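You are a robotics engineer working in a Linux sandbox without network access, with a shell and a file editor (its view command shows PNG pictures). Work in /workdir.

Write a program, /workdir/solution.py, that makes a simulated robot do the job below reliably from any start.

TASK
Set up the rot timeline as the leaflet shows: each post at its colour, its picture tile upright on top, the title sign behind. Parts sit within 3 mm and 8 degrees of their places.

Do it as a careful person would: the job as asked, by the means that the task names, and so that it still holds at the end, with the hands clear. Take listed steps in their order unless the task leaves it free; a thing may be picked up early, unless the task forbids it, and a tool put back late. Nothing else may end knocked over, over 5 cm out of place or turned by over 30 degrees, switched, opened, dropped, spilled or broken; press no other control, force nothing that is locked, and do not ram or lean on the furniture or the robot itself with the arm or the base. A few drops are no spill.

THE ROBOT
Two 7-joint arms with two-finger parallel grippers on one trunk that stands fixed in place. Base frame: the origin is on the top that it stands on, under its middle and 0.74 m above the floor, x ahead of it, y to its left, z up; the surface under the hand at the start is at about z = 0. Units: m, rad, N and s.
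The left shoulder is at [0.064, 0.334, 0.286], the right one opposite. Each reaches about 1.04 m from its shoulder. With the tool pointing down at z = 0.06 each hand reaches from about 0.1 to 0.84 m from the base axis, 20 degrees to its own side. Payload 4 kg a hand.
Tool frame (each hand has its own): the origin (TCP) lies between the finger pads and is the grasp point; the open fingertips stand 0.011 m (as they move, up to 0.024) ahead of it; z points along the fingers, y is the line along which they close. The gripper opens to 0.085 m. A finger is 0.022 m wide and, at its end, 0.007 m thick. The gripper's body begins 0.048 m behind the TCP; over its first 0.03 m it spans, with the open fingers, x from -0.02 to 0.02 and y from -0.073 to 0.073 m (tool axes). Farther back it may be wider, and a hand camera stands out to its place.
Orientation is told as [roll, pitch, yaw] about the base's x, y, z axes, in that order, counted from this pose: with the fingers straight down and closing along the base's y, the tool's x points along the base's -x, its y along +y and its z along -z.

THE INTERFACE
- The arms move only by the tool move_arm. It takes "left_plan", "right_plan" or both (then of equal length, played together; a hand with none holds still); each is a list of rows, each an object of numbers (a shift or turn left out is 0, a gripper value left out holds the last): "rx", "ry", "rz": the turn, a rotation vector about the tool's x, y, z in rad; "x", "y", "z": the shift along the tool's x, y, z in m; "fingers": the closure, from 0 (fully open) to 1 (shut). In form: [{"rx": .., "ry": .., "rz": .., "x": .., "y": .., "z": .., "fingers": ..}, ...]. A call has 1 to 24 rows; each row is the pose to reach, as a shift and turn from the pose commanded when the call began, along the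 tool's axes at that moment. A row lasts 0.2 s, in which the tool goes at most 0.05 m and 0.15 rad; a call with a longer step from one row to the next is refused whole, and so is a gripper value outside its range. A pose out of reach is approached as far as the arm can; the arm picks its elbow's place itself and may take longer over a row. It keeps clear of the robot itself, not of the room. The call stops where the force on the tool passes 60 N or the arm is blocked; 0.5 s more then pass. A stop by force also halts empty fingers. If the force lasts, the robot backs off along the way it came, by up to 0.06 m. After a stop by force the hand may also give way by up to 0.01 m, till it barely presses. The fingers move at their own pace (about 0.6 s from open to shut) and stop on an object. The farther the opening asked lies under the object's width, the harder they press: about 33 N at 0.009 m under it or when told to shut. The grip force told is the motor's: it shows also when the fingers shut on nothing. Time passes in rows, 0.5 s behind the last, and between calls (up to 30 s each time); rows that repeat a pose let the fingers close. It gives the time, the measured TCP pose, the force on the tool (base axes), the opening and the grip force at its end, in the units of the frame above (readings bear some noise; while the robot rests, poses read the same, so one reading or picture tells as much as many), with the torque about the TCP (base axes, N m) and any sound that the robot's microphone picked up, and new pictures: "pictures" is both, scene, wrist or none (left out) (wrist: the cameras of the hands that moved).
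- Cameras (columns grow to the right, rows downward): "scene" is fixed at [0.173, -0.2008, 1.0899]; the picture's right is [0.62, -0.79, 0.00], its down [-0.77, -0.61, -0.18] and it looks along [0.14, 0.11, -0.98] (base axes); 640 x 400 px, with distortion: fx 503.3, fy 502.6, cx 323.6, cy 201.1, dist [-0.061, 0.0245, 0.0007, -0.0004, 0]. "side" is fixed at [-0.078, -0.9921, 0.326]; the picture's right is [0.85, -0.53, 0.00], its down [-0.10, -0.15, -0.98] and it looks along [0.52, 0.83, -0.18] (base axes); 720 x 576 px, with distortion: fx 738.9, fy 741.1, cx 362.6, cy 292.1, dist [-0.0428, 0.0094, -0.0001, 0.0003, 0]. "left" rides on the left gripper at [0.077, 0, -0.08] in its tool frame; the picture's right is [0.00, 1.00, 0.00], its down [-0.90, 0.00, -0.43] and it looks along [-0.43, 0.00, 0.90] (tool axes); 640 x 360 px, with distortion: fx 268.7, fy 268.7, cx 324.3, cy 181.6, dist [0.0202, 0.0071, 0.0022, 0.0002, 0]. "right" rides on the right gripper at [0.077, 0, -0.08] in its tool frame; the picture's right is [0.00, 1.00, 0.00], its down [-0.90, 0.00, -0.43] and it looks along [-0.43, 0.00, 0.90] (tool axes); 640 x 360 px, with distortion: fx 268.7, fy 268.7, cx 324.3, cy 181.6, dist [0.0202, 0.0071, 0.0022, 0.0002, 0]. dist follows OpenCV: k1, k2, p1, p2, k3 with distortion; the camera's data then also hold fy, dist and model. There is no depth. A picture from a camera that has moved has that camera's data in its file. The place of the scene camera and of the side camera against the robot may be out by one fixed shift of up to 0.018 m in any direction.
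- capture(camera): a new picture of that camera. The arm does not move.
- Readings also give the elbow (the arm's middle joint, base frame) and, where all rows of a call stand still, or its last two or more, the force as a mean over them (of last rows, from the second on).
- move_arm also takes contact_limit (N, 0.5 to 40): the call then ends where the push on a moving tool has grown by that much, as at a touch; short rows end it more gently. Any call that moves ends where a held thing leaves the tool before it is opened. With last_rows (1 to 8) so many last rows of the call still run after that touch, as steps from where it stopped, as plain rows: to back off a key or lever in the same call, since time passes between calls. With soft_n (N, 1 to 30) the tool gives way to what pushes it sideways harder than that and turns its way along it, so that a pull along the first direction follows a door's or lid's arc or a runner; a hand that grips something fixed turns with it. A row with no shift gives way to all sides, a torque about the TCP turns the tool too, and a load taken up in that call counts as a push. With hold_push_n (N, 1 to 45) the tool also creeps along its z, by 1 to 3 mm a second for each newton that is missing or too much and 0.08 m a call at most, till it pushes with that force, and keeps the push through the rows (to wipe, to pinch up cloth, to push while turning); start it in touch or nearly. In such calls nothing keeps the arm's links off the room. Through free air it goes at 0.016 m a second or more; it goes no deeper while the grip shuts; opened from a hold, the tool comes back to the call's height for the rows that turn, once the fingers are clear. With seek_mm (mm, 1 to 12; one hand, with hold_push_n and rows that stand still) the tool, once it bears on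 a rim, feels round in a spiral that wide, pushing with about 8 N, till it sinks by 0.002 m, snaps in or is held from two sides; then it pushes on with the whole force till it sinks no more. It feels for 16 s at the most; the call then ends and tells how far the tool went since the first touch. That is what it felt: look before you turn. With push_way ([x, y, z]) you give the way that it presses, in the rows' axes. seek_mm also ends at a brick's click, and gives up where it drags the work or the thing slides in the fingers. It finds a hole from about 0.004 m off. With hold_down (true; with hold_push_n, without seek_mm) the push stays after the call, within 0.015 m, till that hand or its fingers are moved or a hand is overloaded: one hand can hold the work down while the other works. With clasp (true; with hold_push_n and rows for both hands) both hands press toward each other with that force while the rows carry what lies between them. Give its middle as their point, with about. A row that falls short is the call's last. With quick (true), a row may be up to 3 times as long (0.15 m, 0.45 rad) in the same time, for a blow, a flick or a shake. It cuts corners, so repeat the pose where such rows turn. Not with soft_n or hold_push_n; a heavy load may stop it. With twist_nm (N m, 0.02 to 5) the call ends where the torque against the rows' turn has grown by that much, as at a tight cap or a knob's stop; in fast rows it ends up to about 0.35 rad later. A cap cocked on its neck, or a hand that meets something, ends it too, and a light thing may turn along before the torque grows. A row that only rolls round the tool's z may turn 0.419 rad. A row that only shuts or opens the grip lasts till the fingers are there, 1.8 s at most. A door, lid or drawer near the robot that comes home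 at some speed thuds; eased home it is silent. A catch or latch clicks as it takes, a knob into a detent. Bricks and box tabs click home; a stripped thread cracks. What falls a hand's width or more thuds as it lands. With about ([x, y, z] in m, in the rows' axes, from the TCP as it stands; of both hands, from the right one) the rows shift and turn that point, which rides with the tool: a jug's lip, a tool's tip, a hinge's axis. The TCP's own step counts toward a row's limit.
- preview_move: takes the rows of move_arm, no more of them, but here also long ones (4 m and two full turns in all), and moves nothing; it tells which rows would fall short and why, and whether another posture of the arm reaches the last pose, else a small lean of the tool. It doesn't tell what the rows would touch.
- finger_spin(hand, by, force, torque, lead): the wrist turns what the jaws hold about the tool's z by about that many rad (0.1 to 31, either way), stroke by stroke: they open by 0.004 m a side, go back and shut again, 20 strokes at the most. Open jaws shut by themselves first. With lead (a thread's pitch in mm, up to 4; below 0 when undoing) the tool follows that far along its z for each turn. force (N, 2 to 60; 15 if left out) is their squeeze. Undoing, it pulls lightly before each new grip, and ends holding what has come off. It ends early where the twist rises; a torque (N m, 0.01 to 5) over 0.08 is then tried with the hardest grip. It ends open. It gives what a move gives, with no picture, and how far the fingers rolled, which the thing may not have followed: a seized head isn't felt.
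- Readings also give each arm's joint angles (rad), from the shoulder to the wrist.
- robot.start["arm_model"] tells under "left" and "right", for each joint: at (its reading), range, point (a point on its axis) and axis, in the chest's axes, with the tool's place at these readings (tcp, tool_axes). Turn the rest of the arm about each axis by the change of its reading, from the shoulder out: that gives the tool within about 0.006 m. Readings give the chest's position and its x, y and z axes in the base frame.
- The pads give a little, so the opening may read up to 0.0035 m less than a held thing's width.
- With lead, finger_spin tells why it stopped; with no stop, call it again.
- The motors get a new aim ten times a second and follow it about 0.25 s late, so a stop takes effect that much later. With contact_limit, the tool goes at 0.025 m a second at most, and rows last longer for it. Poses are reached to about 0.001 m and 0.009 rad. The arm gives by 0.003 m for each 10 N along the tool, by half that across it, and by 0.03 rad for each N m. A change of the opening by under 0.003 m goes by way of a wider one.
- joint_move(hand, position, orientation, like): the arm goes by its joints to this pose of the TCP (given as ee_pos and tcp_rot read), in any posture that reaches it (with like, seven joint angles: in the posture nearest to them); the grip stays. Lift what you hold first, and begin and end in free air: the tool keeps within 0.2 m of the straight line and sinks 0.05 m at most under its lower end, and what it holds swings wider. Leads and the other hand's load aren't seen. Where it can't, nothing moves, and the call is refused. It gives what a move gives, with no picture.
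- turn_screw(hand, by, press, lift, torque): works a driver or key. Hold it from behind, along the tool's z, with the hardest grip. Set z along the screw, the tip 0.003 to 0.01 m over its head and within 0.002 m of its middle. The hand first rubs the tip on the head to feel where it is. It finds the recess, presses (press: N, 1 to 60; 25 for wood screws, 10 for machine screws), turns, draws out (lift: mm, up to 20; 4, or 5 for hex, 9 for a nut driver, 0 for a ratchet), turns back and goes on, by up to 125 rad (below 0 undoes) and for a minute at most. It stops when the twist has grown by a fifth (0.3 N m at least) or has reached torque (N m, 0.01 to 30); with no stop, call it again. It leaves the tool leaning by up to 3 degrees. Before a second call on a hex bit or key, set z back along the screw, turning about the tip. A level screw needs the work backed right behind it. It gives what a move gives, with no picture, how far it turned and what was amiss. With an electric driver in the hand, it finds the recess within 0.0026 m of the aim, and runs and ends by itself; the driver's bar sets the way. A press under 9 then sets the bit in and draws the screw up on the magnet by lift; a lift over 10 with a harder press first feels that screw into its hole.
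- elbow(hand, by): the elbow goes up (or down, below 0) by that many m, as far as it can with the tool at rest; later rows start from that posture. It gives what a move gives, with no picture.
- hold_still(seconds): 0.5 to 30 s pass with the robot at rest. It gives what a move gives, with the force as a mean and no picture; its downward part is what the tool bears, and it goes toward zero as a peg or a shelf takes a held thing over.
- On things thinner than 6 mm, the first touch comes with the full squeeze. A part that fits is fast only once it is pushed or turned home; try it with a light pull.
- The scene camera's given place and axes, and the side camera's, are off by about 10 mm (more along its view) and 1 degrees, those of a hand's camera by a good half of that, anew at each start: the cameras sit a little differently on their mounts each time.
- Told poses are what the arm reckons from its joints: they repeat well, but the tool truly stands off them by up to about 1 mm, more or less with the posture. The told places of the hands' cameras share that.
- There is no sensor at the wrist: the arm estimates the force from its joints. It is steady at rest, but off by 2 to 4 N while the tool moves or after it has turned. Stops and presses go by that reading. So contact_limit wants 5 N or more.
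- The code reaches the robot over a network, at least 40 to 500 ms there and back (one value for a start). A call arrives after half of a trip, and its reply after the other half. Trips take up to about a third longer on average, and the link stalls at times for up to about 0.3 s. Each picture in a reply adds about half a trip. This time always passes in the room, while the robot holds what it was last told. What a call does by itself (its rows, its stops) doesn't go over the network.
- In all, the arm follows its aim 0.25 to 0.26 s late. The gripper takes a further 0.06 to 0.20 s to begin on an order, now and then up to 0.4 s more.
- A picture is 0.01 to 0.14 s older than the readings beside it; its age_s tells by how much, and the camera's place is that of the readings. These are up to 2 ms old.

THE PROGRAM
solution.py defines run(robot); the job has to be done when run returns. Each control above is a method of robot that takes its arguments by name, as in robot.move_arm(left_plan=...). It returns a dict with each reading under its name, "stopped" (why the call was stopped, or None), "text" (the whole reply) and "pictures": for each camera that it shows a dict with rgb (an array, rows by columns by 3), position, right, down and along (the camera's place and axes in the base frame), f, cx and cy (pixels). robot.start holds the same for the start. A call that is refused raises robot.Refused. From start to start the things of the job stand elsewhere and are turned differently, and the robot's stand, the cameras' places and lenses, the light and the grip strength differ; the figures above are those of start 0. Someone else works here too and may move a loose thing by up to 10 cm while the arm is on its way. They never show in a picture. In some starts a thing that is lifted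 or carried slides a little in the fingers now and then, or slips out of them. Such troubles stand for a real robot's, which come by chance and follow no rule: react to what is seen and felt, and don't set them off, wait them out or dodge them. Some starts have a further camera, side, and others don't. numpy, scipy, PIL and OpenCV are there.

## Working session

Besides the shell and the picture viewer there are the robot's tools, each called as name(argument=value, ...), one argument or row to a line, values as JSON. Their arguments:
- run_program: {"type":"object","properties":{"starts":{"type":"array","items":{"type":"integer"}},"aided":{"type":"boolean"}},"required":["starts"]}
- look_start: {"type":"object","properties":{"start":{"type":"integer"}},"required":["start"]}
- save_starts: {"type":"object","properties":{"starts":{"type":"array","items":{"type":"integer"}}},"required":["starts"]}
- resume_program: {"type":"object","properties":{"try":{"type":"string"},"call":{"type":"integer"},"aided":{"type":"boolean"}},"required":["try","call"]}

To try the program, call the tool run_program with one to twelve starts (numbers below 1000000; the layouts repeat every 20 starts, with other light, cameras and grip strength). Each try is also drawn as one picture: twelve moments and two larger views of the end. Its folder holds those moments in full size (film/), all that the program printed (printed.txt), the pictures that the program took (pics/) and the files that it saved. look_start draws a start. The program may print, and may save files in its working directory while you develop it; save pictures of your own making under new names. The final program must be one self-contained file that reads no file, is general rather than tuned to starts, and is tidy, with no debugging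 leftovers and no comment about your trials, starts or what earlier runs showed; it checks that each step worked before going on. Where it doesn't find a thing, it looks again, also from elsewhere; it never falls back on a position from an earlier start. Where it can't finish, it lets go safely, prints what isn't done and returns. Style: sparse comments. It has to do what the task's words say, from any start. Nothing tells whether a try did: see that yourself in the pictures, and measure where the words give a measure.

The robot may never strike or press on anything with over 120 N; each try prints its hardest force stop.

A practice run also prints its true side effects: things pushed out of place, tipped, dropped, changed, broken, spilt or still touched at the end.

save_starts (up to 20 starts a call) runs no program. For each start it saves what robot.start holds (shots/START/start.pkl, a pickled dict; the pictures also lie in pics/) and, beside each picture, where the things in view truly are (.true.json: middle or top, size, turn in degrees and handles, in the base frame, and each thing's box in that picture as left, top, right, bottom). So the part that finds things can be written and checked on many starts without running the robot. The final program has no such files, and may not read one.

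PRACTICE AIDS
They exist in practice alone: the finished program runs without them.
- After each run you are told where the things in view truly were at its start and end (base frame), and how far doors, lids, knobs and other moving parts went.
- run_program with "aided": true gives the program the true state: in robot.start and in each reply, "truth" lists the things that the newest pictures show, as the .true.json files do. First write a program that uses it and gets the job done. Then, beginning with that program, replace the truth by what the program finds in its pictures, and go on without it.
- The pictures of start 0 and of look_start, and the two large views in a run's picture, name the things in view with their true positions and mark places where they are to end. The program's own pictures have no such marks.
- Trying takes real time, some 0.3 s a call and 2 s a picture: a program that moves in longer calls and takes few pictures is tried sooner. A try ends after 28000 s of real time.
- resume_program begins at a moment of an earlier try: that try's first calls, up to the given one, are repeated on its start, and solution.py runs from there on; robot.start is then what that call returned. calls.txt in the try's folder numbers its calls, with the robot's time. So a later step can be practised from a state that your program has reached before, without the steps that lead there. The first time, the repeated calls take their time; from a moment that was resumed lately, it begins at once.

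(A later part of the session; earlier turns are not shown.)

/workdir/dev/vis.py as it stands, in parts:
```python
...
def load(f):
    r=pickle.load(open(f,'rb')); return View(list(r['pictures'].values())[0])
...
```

```bash
cd /workdir; ls; ls dev runs; cat dev/base.py; cat dev/vis.py
```

```text
dev
ov.py
pics
runs
shots
solution.py
start0
dev:
base.py
lm.py
meas1.py
meas2.py
mont.py
shelf.py
vis.py

runs:
002_start1
003_start0
004_start1
005_start1
006_start1
007_start11
007_start2
007_start3
007_start4
007_start5
007_start9
import numpy as np, cv2, pickle
from scipy.spatial.transform import Rotation as Rot
R0=np.diag([-1.,1,-1])
def rot(r=0,p=0,y=0): return Rot.from_euler('xyz',[r,p,y]).as_matrix()@R0
def rz(a): return Rot.from_rotvec([0,0,a]).as_matrix()
def wrap(a): return (a+np.pi)%(2*np.pi)-np.pi
LOG={}
class Arm:
    def __init__(s,robot,side):
        s.robot,s.side=robot,side; s.sign=1 if side=='left' else -1; s.sh=np.array([0.06,0.33*s.sign,0.286]); s.read(robot.start); s.C=s.R
    def read(s,r):
        s.r=r; s.p=np.array(r[s.side+'_ee_pos']); s.R=rot(*r[s.side+'_tcp_rot']); s.f=np.array(r[s.side+'_force']); s.w=r[s.side+'_opening']; s.q=np.array(r[s.side+'_joint angles'])
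        if 'leant' in r['text'] or (r['stopped'] and 'as much as was asked' not in r['stopped']): print('!!!',r['stopped'],[l for l in r['text'].split('\n') if 'leant' in l])
    def go(s,p=None,R=None,width=None,step=0.04,wind=False,**kw):
        p0,C=s.p,s.C
        p=p0 if p is None else np.array(p,float); R=C if R is None else R
        turn=wrap(np.arctan2(R[1,1],R[0,1])-np.arctan2(C[1,1],C[0,1]))
        if wind:
            b=np.arctan2(*(p-s.sh)[1::-1])-np.arctan2(*(p0-s.sh)[1::-1])
            q=s.q[6]-s.sign*(turn-b); turn-=s.sign*(wrap(q)-q)
        w=Rot.from_matrix(C.T@rz(-turn)@R).as_rotvec()
        n=int(max(1,np.ceil(np.linalg.norm(p-p0)/step),np.ceil((np.linalg.norm(w)+abs(turn))/0.14)))
        P=[(p0+(p-p0)*t,rz(turn*t)@C@Rot.from_rotvec(w*t).as_matrix()) for t in np.arange(n+1)/n]
        for k in range(0,n,20):
            a,A=P[k]
            rows=[dict(zip(['x','y','z','rx','ry','rz'],map(float,np.r_[A.T@(b-a),Rot.from_matrix(A.T@B).as_rotvec()]))) for b,B in P[k+1:k+21]]
            if width is not None:
                for r in rows: r['fingers']=float(np.clip(1-width/0.085,0,1))
            r=s.robot.move_arm(**{s.side+'_plan':rows},**kw); s.read(r)
            if r['stopped']: break
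        s.C=R
        print(s.side,'to',p.round(4),'err',((s.p-p)*1000).round(1),(Rot.from_matrix(s.R@R.T).as_rotvec()*1000).round(0),'f',s.f,'w',s.w,'q',s.q.round(2),(r['stopped'] or '')[:60],r['time_s'])
        return r
    def posture(s,yaw):
        p=[0.31,0.33*s.sign,0.22]
        s.go([min(s.p[0],0.33),s.p[1],min(s.p[2],0.28)]); s.go(p)
        s.read(s.robot.elbow(hand=s.side,by=0.3)); print('elbow',s.q,s.p,s.r[s.side+'_elbow'],s.r['time_s'])
        like=np.array([0,0,0,2.2,0,0.94,wrap(np.pi-s.sign*yaw)]); q0=s.q.copy()
        s.read(s.robot.joint_move(hand=s.side,position=p,orientation=[0,0,yaw],like=like.tolist())); s.C=rot(0,0,yaw)
        print('posture',s.q,s.p,s.r['time_s'])
    def shot(s,name):
        r=s.robot.capture(camera=s.side); LOG[name]={**s.r,**r}; return r
import numpy as np, cv2, pickle
from scipy.spatial.transform import Rotation as Rot
from scipy.ndimage import map_coordinates, gaussian_filter1d
from scipy.optimize import least_squares
class View:
    def __init__(s,pic,mount=None):
        s.rgb=np.ascontiguousarray(pic['rgb']); s.img=cv2.GaussianBlur(s.rgb.astype(np.float32),(0,0),0.6)
        s.p=np.array(pic['position'],float); u,_,vt=np.linalg.svd(np.array([pic['right'],pic['down'],pic['along']],float).T); s.R=u@vt
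        s.f=np.array([pic['f'],pic.get('fy',pic['f'])]); s.c=np.array([pic['cx'],pic['cy']]); s.d=np.array(pic.get('dist',[0]*5),float)
        s.mount=np.zeros(6) if mount is None else mount
    def pose(s,m=None):
        m=s.mount if m is None else m
        return s.p+s.R@m[:3], s.R@Rot.from_rotvec(m[3:6]).as_matrix()
    def proj(s,P,m=None):
        p,R=s.pose(m); q=(P-p)@R; z=np.maximum(q[...,2],1e-3); x,y=q[...,0]/z,q[...,1]/z; r=np.minimum(x*x+y*y,4)
        k1,k2,p1,p2,k3=s.d; g=1+r*(k1+r*(k2+r*k3))
        uv=np.stack([x*g+2*p1*x*y+p2*(r+2*x*x),y*g+p1*(r+2*y*y)+2*p2*x*y],-1)*s.f
        if m is not None and len(m)>6: uv=uv*(1+m[6])+m[7:9]
        return uv+s.c
    def sample(s,uv):
        return np.stack([map_coordinates(s.img[...,k],[uv[...,1],uv[...,0]],order=1,cval=np.nan) for k in range(3)],-1)
def load(f):
    r=pickle.load(open(f,'rb')); return View(list(r['pictures'].values())[0])
def ortho(v,o,a,b,ra,rb,res):
    A,B=np.meshgrid(np.arange(*ra,res),np.arange(*rb,res))
    P=np.array(o)+A[...,None]*np.array(a)+B[...,None]*np.array(b)
    uv=v.proj(P).astype(np.float32)
    return cv2.remap(v.rgb,uv[...,0],uv[...,1],cv2.INTER_CUBIC)
def rect(c,sx,sy):
    c=np.array(c,float); P=[c+[a*sx/2,b*sy/2,0] for a,b in [(-1,-1),(1,-1),(1,1),(-1,1)]]
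    return [(P[i],P[(i+1)%4]) for i in range(4)]
def pts(segs,n,margin=0.15):
    P=[];D=[]
    for (a,b),k in zip(segs,n):
        t=np.linspace(margin,1-margin,k)[:,None]; P.append(a+(b-a)*t); D.append(np.tile((b-a)/np.linalg.norm(b-a),(k,1)))
    return np.vstack(P),np.vstack(D)
def find(v,P,D,rng,m):
    uv=v.proj(P,m); t=v.proj(P+D*1e-4,m)-uv; t/=np.linalg.norm(t,axis=1)[:,None]; n=np.c_[-t[:,1],t[:,0]]
    s=np.arange(-rng-1,rng+1.01,0.25)
    pr=np.mean([v.sample(uv[:,None]+s[None,:,None]*n[:,None]+k*t[:,None]) for k in (-1,0,1)],0)
    g=np.linalg.norm(gaussian_filter1d(pr,2,axis=1,order=1),axis=2)*4
    ok=~np.isnan(g).any(1); g=np.nan_to_num(g)
    i=np.argmax(g[:,4:-4],1)+4; k=np.arange(len(i)); a,b,c=g[k,i-1],g[k,i],g[k,i+1]
    ok&=(b>=a)&(b>=c)&(b>6)
    off=s[i]+0.25*np.clip(0.5*(a-c)/np.minimum(a-2*b+c,-1e-6),-1,1)
    return uv+off[:,None]*n,n,ok
```

```bash
cd /workdir; cat solution.py | sed -n '/^def run/,$p'; cat dev/meas2.py; cat dev/lm.py; cat dev/mont.py; nproc; free -g
```

```text
def run(robot):
    T={t['name']:t for t in robot.start['truth']}
    b=np.array(T['timeline board']['centre']); b[2]=0; k=b+[-0.07,0,0.03]
    L,Rr=Arm(robot,'left'),Arm(robot,'right')
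    Y=rot(0,0,np.pi/2)
    try:
        Rr.posture(np.pi/2); L.posture(np.pi/2)
        LOG['scene']=robot.capture(camera='scene'); LOG['b']=b
        def cal(A):
            A.go(k+[0.03,0.06*A.sign,0.16],rot(0,0,0),wind=True); A.shot(A.side+'_c0')
            A.go(k+[0.02,0.03*A.sign,0.14],rot(0,0,np.pi/2),wind=True); A.shot(A.side+'_c1')
        cal(L); L.go(b+[0.015,0.33,0.2]); L.shot('left_rack')
        for i,c in enumerate(COL):
            h=0.048+0.014*i; top=b+[[-.025,.295,0],[-.025,.235,0],[-.025,.355,0],[.055,.235,0],[.055,.355,0],[.055,.295,0]][i]+[0,0,0.011+h]
            move(L,c+' post',top,Y,0.032,0.002,h,k+[0,0.14-0.056*i,0],0.02,h+(0.15 if i in(0,4) else 0.06) if i else 0.16,b[0]+0.015)
        L.go([*L.p[:2],0.22]); L.go([0.31,0.40,0.22])
        Rr.go([0.31,-0.2,0.22]);cal(Rr); Rr.go(b+[0.0,-0.26,0.2]); Rr.shot('right_rack')
        for i,c in enumerate(TIL):
            top=b+[[.055,-.295,0],[-.025,-.235,0],[.055,-.355,0],[-.025,-.295,0],[.055,-.235,0],[-.025,-.355,0]][i]+[0,0,0.054]
            edge=i in (1,5)
            move(Rr,c+' tile',top,rot(0,0,0) if edge else Y,0.05 if edge else 0.018,0.001,0.04,k+[0,0.14-0.056*i,0.034+0.014*i],0.014,0.2,b[0]+0.015)
        move(Rr,'title sign',b+[0.127,-0.295,0.147],Y,0.02,-0.006,0.135,k+[0.033,0.105,0],0.02,0.19,b[0]+0.127-0.01)
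    finally:
        pickle.dump(LOG,open('log.pkl','wb'))
import sys; sys.path.insert(0,'dev')
from vis import *
R='runs/003_start0/'
V=[load(R+n+'.pkl') for n in ['base1','base2','base3','base4','posts1','posts2','posts3','posts4','posts5','posts6']]
names='hx hw hl pitch sx sy sw sl lx lw ll wx ww wl psw psl phw phl'.split()
g0=np.array([0.001,0.015,0.015,0.056,0.033,0.1055,0.004,0.121,-0.027,0.023,0.053,-0.027,0.026,0.336,0.004,0.041,0.014,0.048])
posts=[(0.335,0.185,.059),(.335,.125,.073),(.335,.245,.087),(.415,.125,.101),(.415,.245,.115),(.415,.185,.129)]
def model(g):
    d=dict(zip(names,g)); o=np.array([0.29,-0.11,0.03]); S=[];N=[]
    for i in range(6):
        y=(2.5-i)*d['pitch']
        S+=rect(o+[d['hx'],y,0],d['hw'],d['hl']);N+=[5]*4
        S+=rect(o+[d['lx'],y,0],d['lw'],d['ll']);N+=[4,8,4,8]
    S+=rect(o+[d['sx'],d['sy'],0],d['sw'],d['sl']);N+=[1,20,1,20]
    S+=rect(o,0.086,0.35);N+=[10,20,10,20]
    for p in posts:
        S+=rect(p,d['psw'],d['psl']);N+=[1,8,1,8]
    return pts(S,N,0.2)
def vis(v,P,m):
    uv=v.proj(P,m); return (uv[:,1]<225)|((uv[:,0]>225)&(uv[:,0]<400))
m=np.array([0.0085,0.0,0,0,0,0,0,0,0]); m[0]=0.0085; m[5]=-0.009
from itertools import product
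g=g0.copy()
best=[]
P,D=model(g)
for dx,dy,rz in product([-.0085,.0085],[-.002,0,.002],[-.009,.009]):
    mm=np.array([dx,dy,0,0,0,rz]); best.append((sum(find(v,P,D,1,mm)[2].sum() for v in V[:4]),dx,dy,rz))
print(max(best)); _,m[0],m[1],m[5]=max(best)
ex=np.zeros((len(V),6))
for it,rng in enumerate([3,2,2,1.5,1.5,1.5,1.5]):
    P,D=model(g); obs=[]
    for k,v in enumerate(V):
        mm=m+np.r_[ex[k],0,0,0]; q,n,ok=find(v,P,D,rng,mm); obs.append((q,n,ok&vis(v,P,mm)))
    def res(x):
        P,_=model(x[9:9+len(g)]); e=x[9+len(g):].reshape(-1,6)
        r=[((v.proj(P[ok],x[:9]+np.r_[e[k],0,0,0])-q[ok])*n[ok]).sum(1) for k,(v,(q,n,ok)) in enumerate(zip(V,obs))]
        return np.concatenate(r+[(x[9:9+len(g)]-g0)/0.01,(e/([.0003]*3+[.001]*3)).ravel()*0.3,x[6:9]/[0.02,3,3]*0.3])
    s=least_squares(res,np.r_[m,g,ex.ravel()],loss='soft_l1',f_scale=0.3,x_scale=1e-3); m=s.x[:9];g=s.x[9:9+len(g)];ex=s.x[9+len(g):].reshape(-1,6)
    print(it,np.median(np.abs(s.fun)),(m*1000).round(2),[o[2].sum() for o in obs])
print(dict(zip(names,(g*1000).round(2).tolist()))); print((ex*1000).round(2))
ims=[]
for k,p in [(5,posts[1]),(6,posts[1]),(7,posts[5]),(7,posts[0]),(8,posts[1]),(9,posts[2])]:
    v=V[k]; v.mount=(m+np.r_[ex[k],0,0,0])[:6]
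    im=ortho(v,p,[0,-1,0],[-1,0,0],(-0.03,0.03),(-0.012,0.012),0.0001); 
    cv2.rectangle(im,(60,50),(540,190),(0,255,255),1);cv2.rectangle(im,(95,100),(505,140),(0,255,255),1); ims.append(im)
for k,p in [(6,posts[1]),(7,posts[5])]:
    v=V[k]
    im=ortho(v,np.array(p)-[0.007,0,0.016],[0,-1,0],[0,0,-1],(-0.03,0.03),(-0.024,0.024),0.0001); im[::50,::3]=255; im[::3,::50]=255; ims+= [im[:240],im[240:480]]
cv2.imwrite('pics/a.png',np.hstack([np.vstack(ims[:6]),np.vstack(ims[6:]+[ims[0]*0]*2)])[:,:,::-1])
import sys,pickle; sys.path.insert(0,'dev')
from mont import *
L=pickle.load(open(sys.argv[1]+'/log.pkl','rb'))
mont([np.ascontiguousarray(list(L[k]['pictures'].values())[0]['rgb'][:,:,::-1]) for k in sys.argv[5:]],sys.argv[2],int(sys.argv[3]),float(sys.argv[4]))
import sys,pickle,cv2,numpy as np
def load(f):
    if f.endswith('.pkl'):
        r=pickle.load(open(f,'rb')); p=list(r['pictures'].values())[0] if 'pictures' in r else r
        return np.ascontiguousarray(p['rgb'][:,:,::-1])
    return cv2.imread(f)
def mont(files,out,cols=2,scale=1.5,flip=False):
    ims=[load(f) if isinstance(f,str) else f for f in files]
    if flip: ims=[np.ascontiguousarray(i[::-1,::-1]) for i in ims]
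    h,w=ims[0].shape[:2]
    ims=[cv2.resize(i,(int(w*scale),int(h*scale)),interpolation=cv2.INTER_CUBIC) for i in ims]
    while len(ims)%cols: ims.append(np.zeros_like(ims[0]))
    cv2.imwrite(out,np.vstack([np.hstack(ims[i:i+cols]) for i in range(0,len(ims),cols)]))
if __name__=='__main__':
    mont(sys.argv[5:],sys.argv[1],int(sys.argv[2]),float(sys.argv[3]),sys.argv[4]=='1')
2
               total        used        free      shared  buff/cache   available
Mem:               3           0           3           0           0           3
Swap:              0           0           0
```

```bash
cd /workdir; cat solution.py | sed -n '/^COL/,/^def run/p' | head -120; python3 -c "
import pickle
L=pickle.load(open('runs/007_start9/log.pkl','rb'))
print(list(L.keys()))
r=L['green post_3']
print({k:v for k,v in r.items() if k not in ('pictures','truth')})
print({k:v for k,v in r['pictures']['left'].items() if k!='rgb'})
for t in r['truth']: print(t)
"
```

```text
COL='green yellow orange red purple blue'.split()
TIL=['apple core','carton','shirt','tin can','bottle','cracked cup']
def tr(r,name):
    for t in r['truth']:
        if t['name']==name: return t
def move(A,name,top,R,wopen,dz,h,dest,depth,zc,lane,wind=False):
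    A.go([*A.p[:2],max(A.p[2],0.19)]); A.go([*top[:2],0.19],R,width=wopen,wind=True)
    A.go(top+[0,0,0.04]); A.go(top+[0,0,0.035]); A.shot(name+'_0')
    g=top+[0,0,dz]; A.go(g,step=0.015); A.go(width=0); r=A.shot(name+'_1'); off=A.p-top
    def rep(r,tag):
        t=tr(r,name); print('  >>',name,tag,t and ((np.array(t['centre'])+[0,0,h/2]+off-A.p)*1000).round(0),t and (t.get('yaw'),t.get('tilt'),t['centre']),A.w)
    rep(r,'gripped')
    A.go(A.p+[0,0,0.02],step=0.01); A.go([*A.p[:2],zc])
    tgt=dest+[0,0,h]+off
    A.go([lane,A.p[1],zc]); A.go([lane,tgt[1],zc],wind=True); A.go([*tgt[:2],zc]); A.go(tgt+[0,0,0.012]); A.go(tgt+[0,0,0.008]); rep(A.shot(name+'_3'),'hover')
    if A.w<0.001:
        A.go(A.p+[0,0,0.06],width=wopen); print('  >> lost',tr(A.shot(name+'_lost'),name)); return
    if abs(A.p[2]-tgt[2]-0.008)>0.003: A.go(A.p+[0,0,0.02]); A.go(width=wopen); return
    for dx,dy in [(0,0),(1,0),(-1,0),(0,1),(0,-1),(1,1),(-1,1),(1,-1),(-1,-1)]:
        o=np.array([dx,dy,0])*0.0009
        A.go(tgt+o+[0,0,0.002],R); r=A.go(tgt+o-[0,0,0.004],step=0.0015,contact_limit=6)
        if A.p[2]<tgt[2]-0.0028: break
        if (dx,dy)==(0,0): A.shot(name+'_b')
        A.go(tgt+o+[0,0,0.004])
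    else: print('  >> FAILED',name)
    A.go(A.p-[0,0,depth],step=0.0015,contact_limit=8); print('  >> depth',tgt[2]-A.p[2],'try',dx,dy)
    A.go(width=wopen); A.go(A.p+[0,0,0.035]); print('  >> end',tr(A.shot(name+'_4'),name))
def run(robot):
['scene', 'b', 'left_c0', 'left_c1', 'left_rack', 'green post_0', 'green post_1', 'green post_3', 'green post_4', 'yellow post_0', 'yellow post_1', 'yellow post_3', 'yellow post_lost', 'orange post_0', 'orange post_1', 'orange post_3', 'orange post_4', 'red post_0', 'red post_1', 'red post_3', 'red post_4', 'purple post_0', 'purple post_1', 'purple post_3', 'purple post_b', 'purple post_4', 'blue post_0', 'blue post_1', 'blue post_3', 'blue post_4', 'right_c0', 'right_c1', 'right_rack', 'apple core tile_0', 'apple core tile_1', 'apple core tile_3', 'apple core tile_4', 'carton tile_0', 'carton tile_1', 'carton tile_3', 'carton tile_lost', 'shirt tile_0', 'shirt tile_1', 'shirt tile_3', 'shirt tile_4', 'tin can tile_0', 'tin can tile_1', 'tin can tile_3', 'tin can tile_4', 'bottle tile_0', 'bottle tile_1', 'bottle tile_3', 'bottle tile_4', 'cracked cup tile_0', 'cracked cup tile_1', 'cracked cup tile_3', 'cracked cup tile_4', 'title sign_0', 'title sign_1', 'title sign_3', 'title sign_4']
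{'stopped': None, 'text': 'taken', 'time_s': 55.3, 'left_ee_pos': [0.2404, 0.1298, 0.087], 'left_tcp_rot': [0.002, -0.002, 1.574], 'left_force': [3.5, -0.4, -3.5], 'left_moment': [0.17, 0.0, -0.03], 'left_opening': 0.014, 'left_grip_force': 35.1, 'left_joint angles': [0.881, 0.339, 0.059, 2.377, -0.049, 0.431, 0.787], 'left_elbow': [0.1528, 0.2259, 0.683], 'right_ee_pos': [0.31, -0.3302, 0.2203], 'right_tcp_rot': [0.002, 0.0, 1.574], 'right_force': [-2.9, -2.4, 0.5], 'right_moment': [0.91, -0.53, 0.13], 'right_opening': 0.0851, 'right_grip_force': 0.1, 'right_joint angles': [0.152, -0.028, 0.154, 2.196, 0.005, 0.976, -1.569], 'right_elbow': [0.0499, -0.3372, 0.7061], "left joints allow a turn about the tool's z of": [3.84, -5.236], 'chest position': [0.0002, 0.0, 0.2858], 'chest axes': [[1.0, 0.0, 0.0], [0.0, 1.0, 0.0], [0.0, 0.0, 1.0]], 'taken': ''}
{'position': array([0.2413, 0.0534, 0.1668]), 'right': array([-1.    , -0.0056,  0.0025]), 'down': array([-0.004 ,  0.9019,  0.4319]), 'along': array([-0.0047,  0.4318, -0.9019]), 'f': 268.7, 'cx': 324.3, 'cy': 181.6, 'fy': 268.7, 'dist': array([0.0202, 0.0071, 0.0022, 0.0002, 0.    ]), 'model': 'radial', 'age_s': 0.025}
{'name': 'green post', 'centre': [0.24, 0.13, 0.062], 'size': [0.048, 0.014, 0.048], 'yaw': -90.0, 'tilt': 0, 'foot_top_z': [0.038, 0.086]}
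{'name': 'apple core tile', 'centre': [0.365, -0.305, 0.034], 'size': [0.04, 0.003, 0.04], 'yaw': -90.0, 'tilt': 0, 'foot_top_z': [0.014, 0.054]}
{'name': 'yellow post', 'centre': [0.285, 0.225, 0.042], 'size': [0.048, 0.014, 0.062], 'yaw': -90.0, 'tilt': 0, 'foot_top_z': [0.011, 0.073]}
{'name': 'carton tile', 'centre': [0.285, -0.245, 0.034], 'size': [0.04, 0.003, 0.04], 'yaw': -90.0, 'tilt': 0, 'foot_top_z': [0.014, 0.054]}
{'name': 'orange post', 'centre': [0.285, 0.345, 0.049], 'size': [0.048, 0.014, 0.076], 'yaw': -90.0, 'tilt': 0, 'foot_top_z': [0.011, 0.087]}
{'name': 'shirt tile', 'centre': [0.365, -0.365, 0.034], 'size': [0.04, 0.003, 0.04], 'yaw': -90.0, 'tilt': 0, 'foot_top_z': [0.014, 0.054]}
{'name': 'red post', 'centre': [0.365, 0.225, 0.056], 'size': [0.048, 0.014, 0.09], 'yaw': -90.0, 'tilt': 0, 'foot_top_z': [0.011, 0.101]}
{'name': 'tin can tile', 'centre': [0.285, -0.305, 0.034], 'size': [0.04, 0.003, 0.04], 'yaw': -90.0, 'tilt': 0, 'foot_top_z': [0.014, 0.054]}
{'name': 'purple post', 'centre': [0.365, 0.345, 0.063], 'size': [0.048, 0.014, 0.104], 'yaw': -90.0, 'tilt': 0, 'foot_top_z': [0.011, 0.115]}
{'name': 'bottle tile', 'centre': [0.365, -0.245, 0.034], 'size': [0.04, 0.003, 0.04], 'yaw': -90.0, 'tilt': 0, 'foot_top_z': [0.014, 0.054]}
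{'name': 'blue post', 'centre': [0.365, 0.285, 0.07], 'size': [0.048, 0.014, 0.118], 'yaw': -90.0, 'tilt': 0, 'foot_top_z': [0.011, 0.129]}
{'name': 'cracked cup tile', 'centre': [0.285, -0.365, 0.034], 'size': [0.04, 0.003, 0.04], 'yaw': -90.0, 'tilt': 0, 'foot_top_z': [0.014, 0.054]}
{'name': 'title sign', 'centre': [0.437, -0.305, 0.08], 'size': [0.12, 0.003, 0.135], 'yaw': -90.0, 'tilt': 0, 'foot_top_z': [0.012, 0.147]}
{'name': 'timeline base', 'centre': [0.24, -0.01, 0.019], 'size': [0.35, 0.086, 0.022], 'yaw': -90.0, 'tilt': 0, 'foot_top_z': [0.008, 0.03]}
{'name': 'timeline board', 'centre': [0.31, -0.01, 0.014], 'size': [0.8, 0.3, 0.028], 'yaw': -90.0, 'tilt': 0, 'foot_top_z': [0.0, 0.028]}
{'name': 'red napkin', 'centre': [0.284, -0.55, 0.012], 'corners': [[0.182, -0.579, 0.002], [0.317, -0.629, 0.001], [0.36, -0.469, 0.001], [0.268, -0.448, 0.002]], 'top_z': 0.04, 'own_corners': [[0.316, -0.576, 0.001], [0.272, -0.624, 0.021], [0.232, -0.586, 0.012], [0.36, -0.469, 0.001]], 'lies_open': 0.33}
```

View /workdir/start0/pics/000_scene.png

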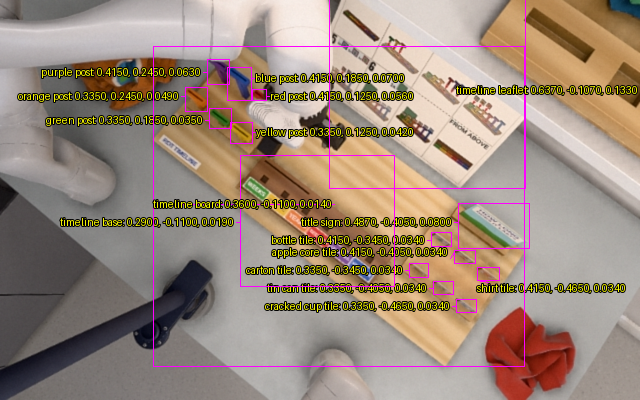

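```bash
cd /workdir; python3 dev/lm.py runs/007_start9 pics/a.png 2 1.25 left_c0 left_c1 left_rack "red post_0" "red post_1" "red post_3"; python3 dev/lm.py runs/007_start9 pics/b.png 2 1.25 right_rack "tin can tile_0" "tin can tile_1" "tin can tile_3" "title sign_0" "title sign_3"
```

```text
(no output)
```

View /workdir/pics/a.png

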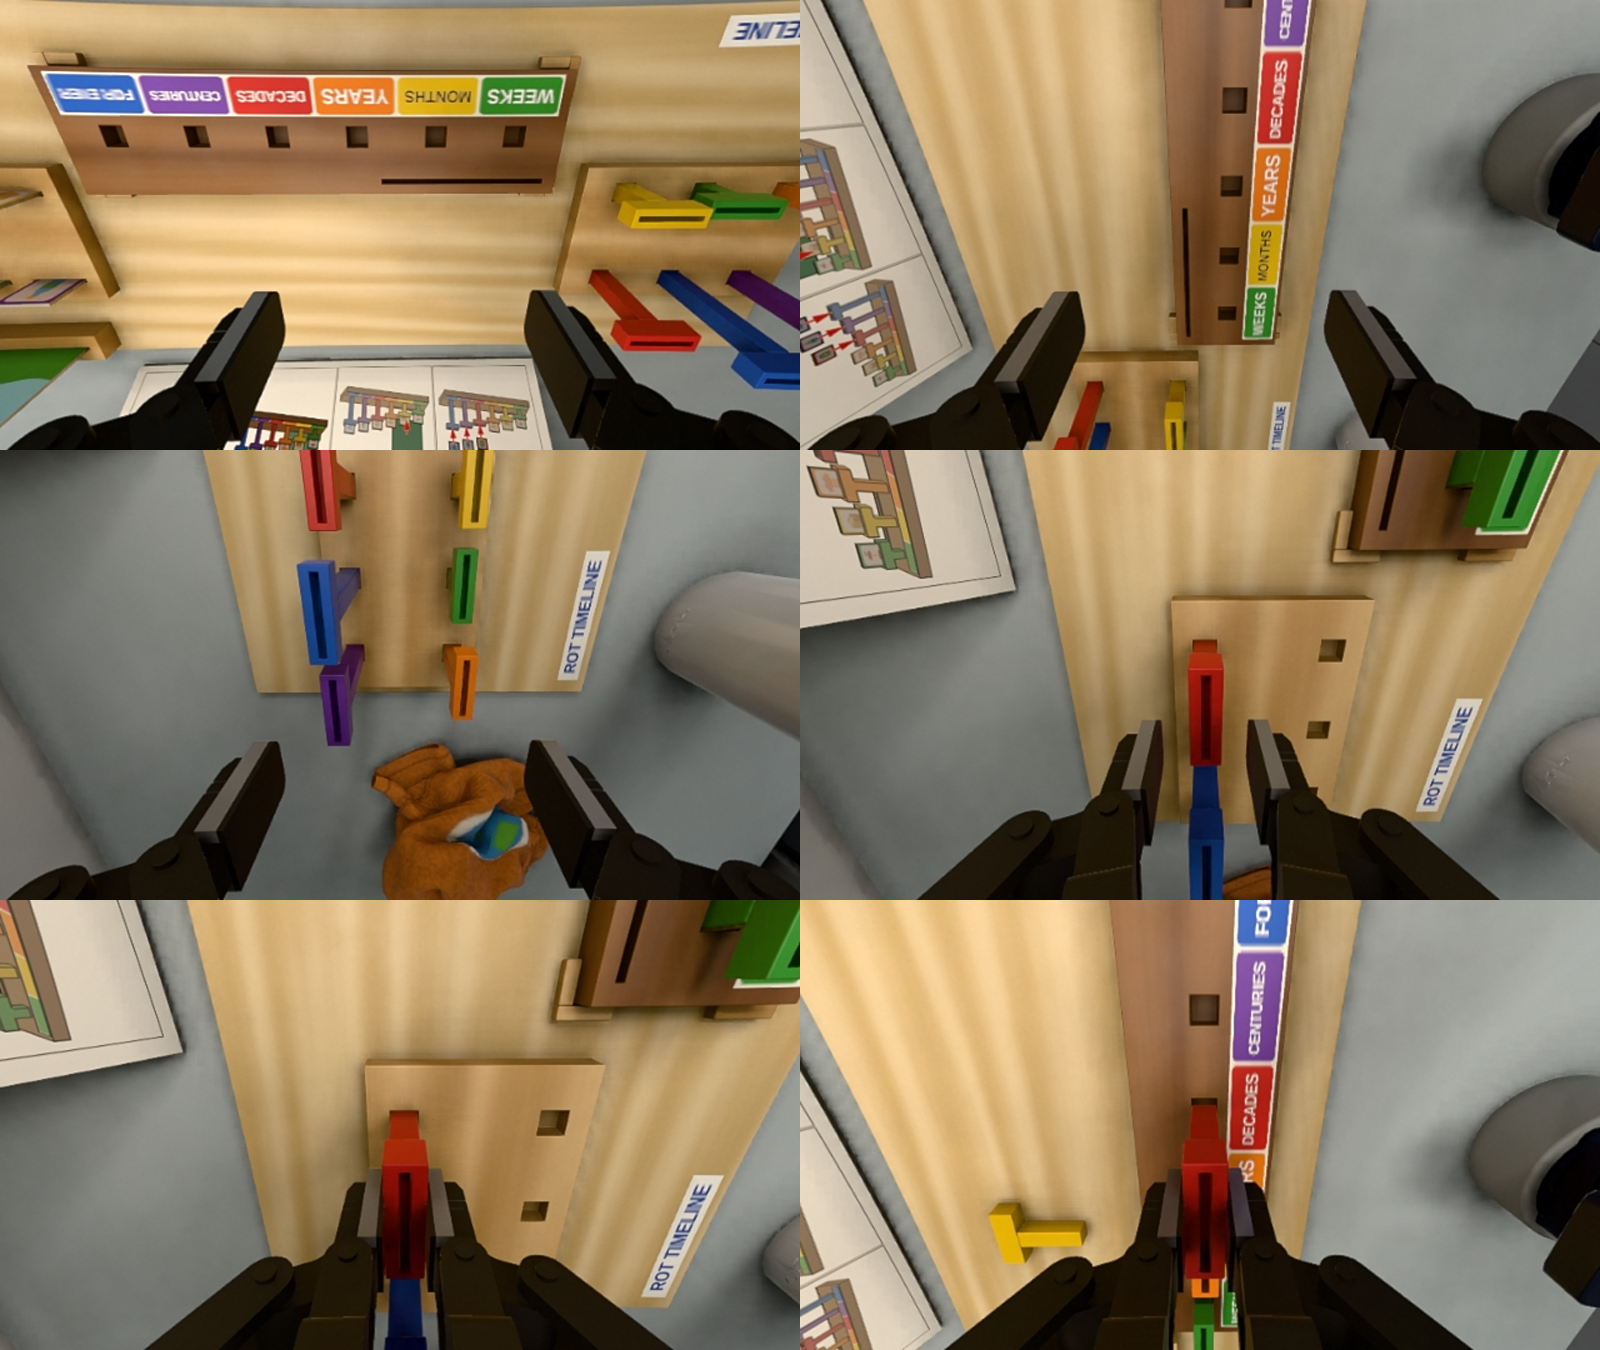

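View /workdir/pics/b.png

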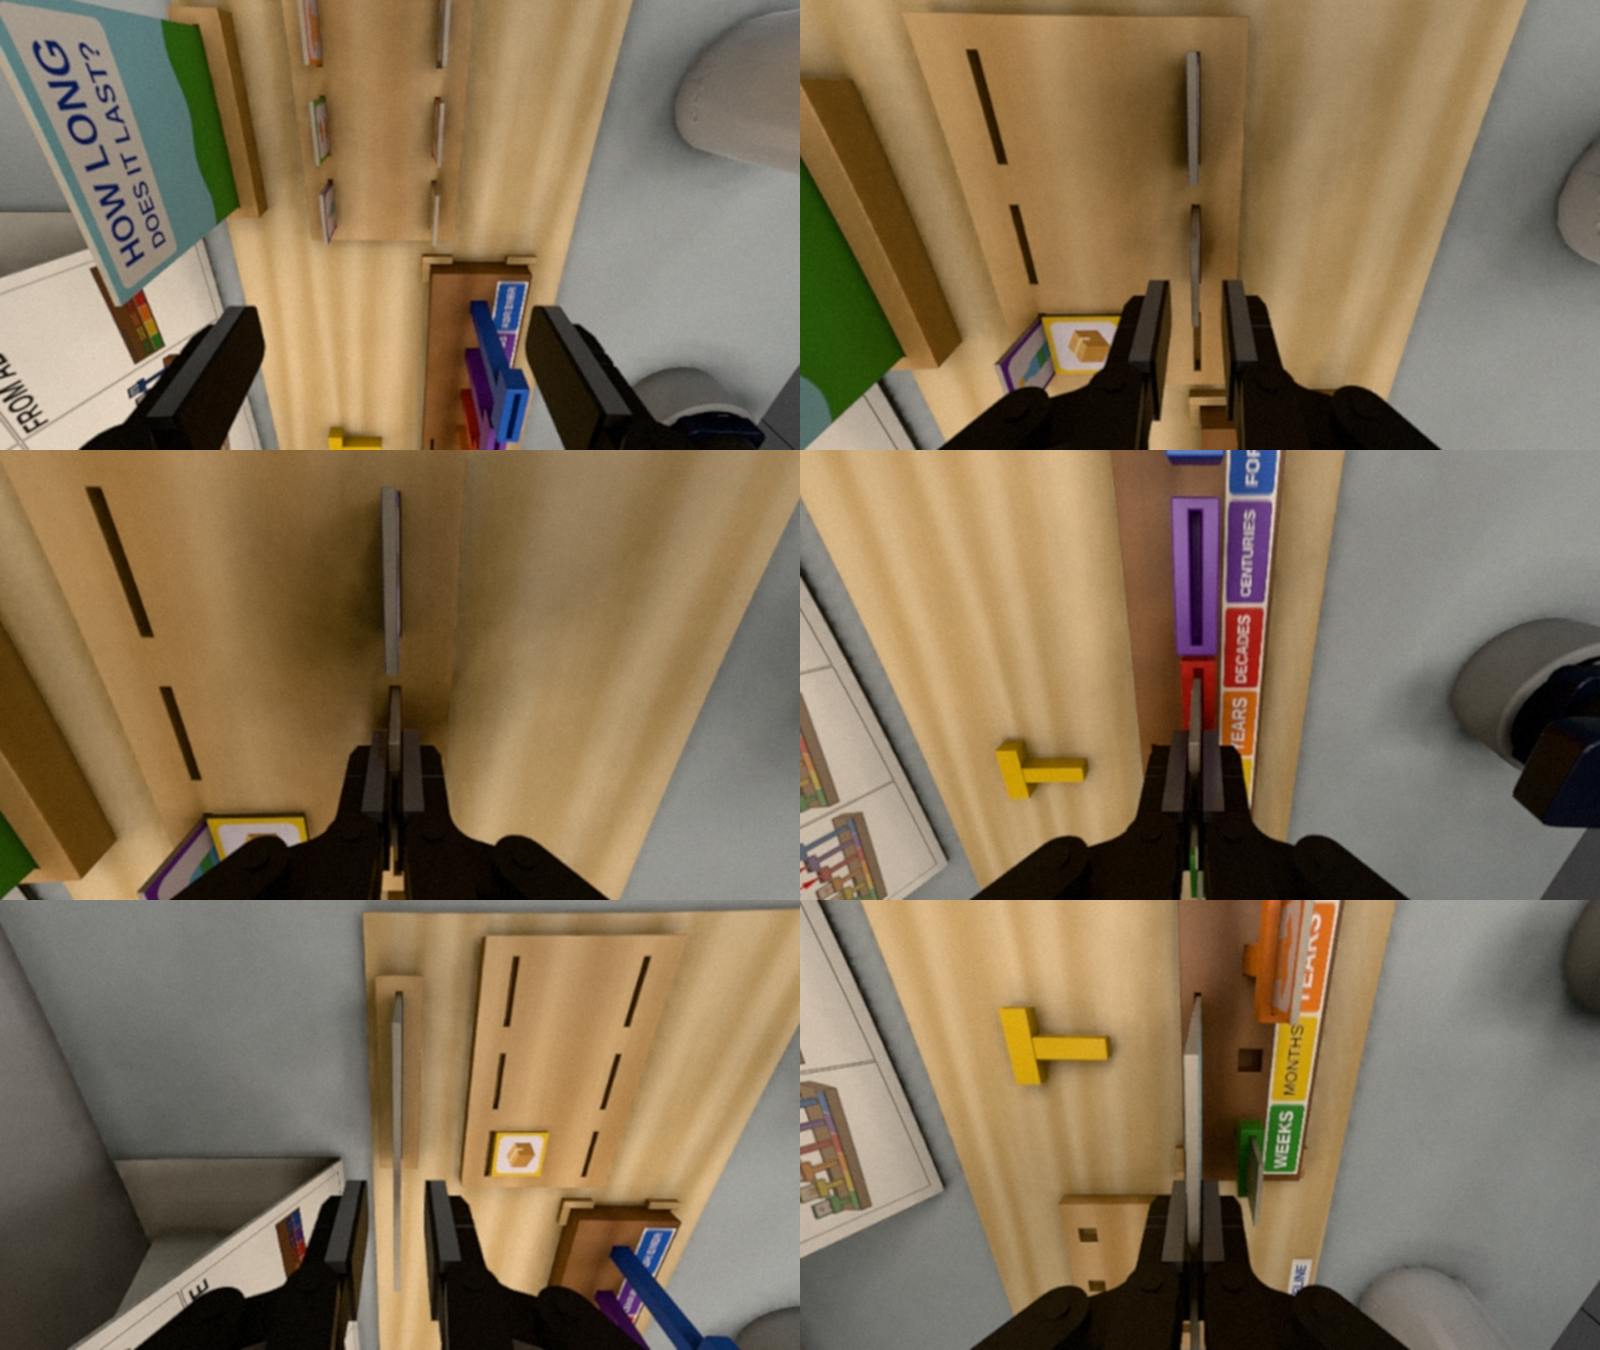

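```bash
cd /workdir; python3 - <<'E'
import json,glob,numpy as np,pickle
for s in range(20):
    T={}
    for f in glob.glob(f'shots/{s}/pics/*.true.json'):
        d=json.load(open(f)); d=d if isinstance(d,list) else d.get('things',d)
        for t in d: T[t['name']]=t
    b=np.array(T['timeline board']['centre'])
    l=T.get('timeline leaflet')
    print(s,b,l and ((np.array(l['centre'])-b).round(3),l['size'],l['yaw'],l.get('tilt')),[k for k in T if 'post' not in k and 'tile' not in k and 'timeline' not in k], len(glob.glob(f'shots/{s}/pics/*side.png')))
r=pickle.load(open('shots/0/start.pkl','rb')); print(r['arm_model'])
E
python3 dev/mont.py pics/a.png 2 1.3 0 runs/003_start0/tiles{1,2,3,4,5}.pkl runs/004_start1/t0.pkl
```

```text
0 [ 0.36  -0.11   0.014] (array([0.277, 0.003, 0.119]), [0.42, 0.193, 0.265], -90.0, 0) ['title sign'] 1
1 [ 0.31  -0.01   0.014] (array([0.272, 0.011, 0.119]), [0.42, 0.193, 0.265], -90.0, 0) ['title sign'] 1
2 [0.36  0.09  0.014] (array([0.265, 0.   , 0.119]), [0.42, 0.193, 0.265], -90.0, 0) ['title sign'] 1
3 [0.36  0.09  0.014] (array([ 0.268, -0.016,  0.119]), [0.42, 0.193, 0.265], -90.0, 0) ['title sign'] 1
4 [ 0.36  -0.01   0.014] (array([ 0.269, -0.041,  0.119]), [0.42, 0.193, 0.265], -90.0, 0) ['title sign'] 1
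5 [ 0.31  -0.06   0.014] (array([ 0.272, -0.062,  0.119]), [0.42, 0.193, 0.265], -88.0, 0) ['title sign'] 1
6 [ 0.36  -0.01   0.014] (array([0.265, 0.   , 0.119]), [0.42, 0.193, 0.265], -90.0, 0) ['title sign'] 1
7 [ 0.36  -0.06   0.014] (array([0.272, 0.004, 0.119]), [0.42, 0.193, 0.265], -90.0, 0) ['title sign'] 1
8 [ 0.31  -0.06   0.014] (array([0.268, 0.001, 0.119]), [0.42, 0.193, 0.265], -90.0, 0) ['title sign'] 1
9 [ 0.31  -0.01   0.014] (array([ 0.27 , -0.009,  0.119]), [0.42, 0.193, 0.265], -89.0, 0) ['title sign'] 1
10 [0.36  0.04  0.014] (array([ 0.275, -0.027,  0.119]), [0.42, 0.193, 0.265], -91.0, 0) ['title sign'] 1
11 [ 0.31  -0.11   0.014] (array([0.265, 0.01 , 0.119]), [0.42, 0.193, 0.265], -89.0, 0) ['title sign', 'red napkin'] 1
12 [ 0.31  -0.01   0.014] (array([0.273, 0.037, 0.119]), [0.42, 0.193, 0.265], -90.0, 0) ['title sign'] 1
13 [ 0.31  -0.01   0.014] (array([0.268, 0.03 , 0.119]), [0.42, 0.193, 0.265], -89.0, 0) ['title sign'] 1
14 [ 0.36  -0.01   0.014] (array([0.268, 0.024, 0.119]), [0.42, 0.193, 0.265], -89.0, 0) ['title sign'] 1
15 [ 0.36  -0.11   0.014] (array([0.265, 0.   , 0.119]), [0.42, 0.193, 0.265], -90.0, 0) ['title sign'] 1
16 [ 0.31  -0.01   0.014] (array([0.275, 0.014, 0.119]), [0.42, 0.193, 0.265], -91.0, 0) ['title sign'] 1
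17 [ 0.36  -0.06   0.014] (array([0.265, 0.   , 0.119]), [0.42, 0.193, 0.265], -90.0, 0) ['title sign'] 1
18 [ 0.36  -0.06   0.014] (array([0.265, 0.   , 0.119]), [0.42, 0.193, 0.265], -90.0, 0) ['title sign'] 1
19 [ 0.36  -0.06   0.014] (array([0.265, 0.   , 0.119]), [0.42, 0.193, 0.265], -90.0, 0) ['title sign'] 1
{'left': {'at': [0.80896, 0.41521, -0.04294, 1.42087, 0.01868, 1.30568, 2.28813], 'range': [[-3.05433, 3.05433], [-2.19911, 2.19911], [-3.05433, 3.05433], [0.03491, 2.53073], [-3.05433, 3.05433], [-2.04204, 2.04204], [-3.05433, 3.05433]], 'point': [[0.06, 0.33, -0.1283], [0.0639, 0.3337, 0.0], [0.1271, 0.2767, 0.1925], [0.1809, 0.2111, 0.3852], [0.3084, 0.0554, 0.3307], [0.3755, -0.0218, 0.303], [0.3755, -0.0218, 0.1355]], 'axis': [[0.0, 0.0, -1.0], [0.7236, 0.6902, 0.0], [0.2784, -0.2919, 0.915], [0.75, 0.6612, -0.0173], [0.6349, -0.7269, -0.2617], [0.7533, 0.6576, 0.0007], [0.0008, 0.0002, -1.0]], 'slides': [False, False, False, False, False, False, False], 'tcp': [0.3756, -0.0218, -0.0065], 'tool_axes': [[-1.0, -0.0003, -0.0008], [-0.0003, 1.0, 0.0002], [0.0008, 0.0002, -1.0]]}, 'right': {'at': [-1.61059, 0.1028, -0.52814, 1.68756, 0.05236, 1.36415, -2.06769], 'range': [[-3.05433, 3.05433], [-2.19911, 2.19911], [-3.05433, 3.05433], [0.03491, 2.53073], [-3.05433, 3.05433], [-2.04204, 2.04204], [-3.05433, 3.05433]], 'point': [[0.06, -0.33, -0.1283], [0.0546, -0.3298, 0.0], [0.0474, -0.3511, 0.2093], [0.0522, -0.3697, 0.4189], [0.1551, -0.5461, 0.3767], [0.2047, -0.6372, 0.3551], [0.205, -0.6372, 0.1877]], 'axis': [[0.0, 0.0, 1.0], [0.9992, -0.0397, 0.0], [0.0041, 0.1025, -0.9947], [0.883, 0.4666, 0.0517], [-0.4667, 0.8606, 0.2039], [0.8791, 0.4766, 0.0005], [-0.0011, 0.0008, 1.0]], 'slides': [False, False, False, False, False, False, False], 'tcp': [0.2052,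 -0.6373, 0.0456], 'tool_axes': [[-1.0, 0.0001, -0.0011], [0.0001, 1.0, -0.0008], [0.0011, -0.0008, -1.0]]}}
```

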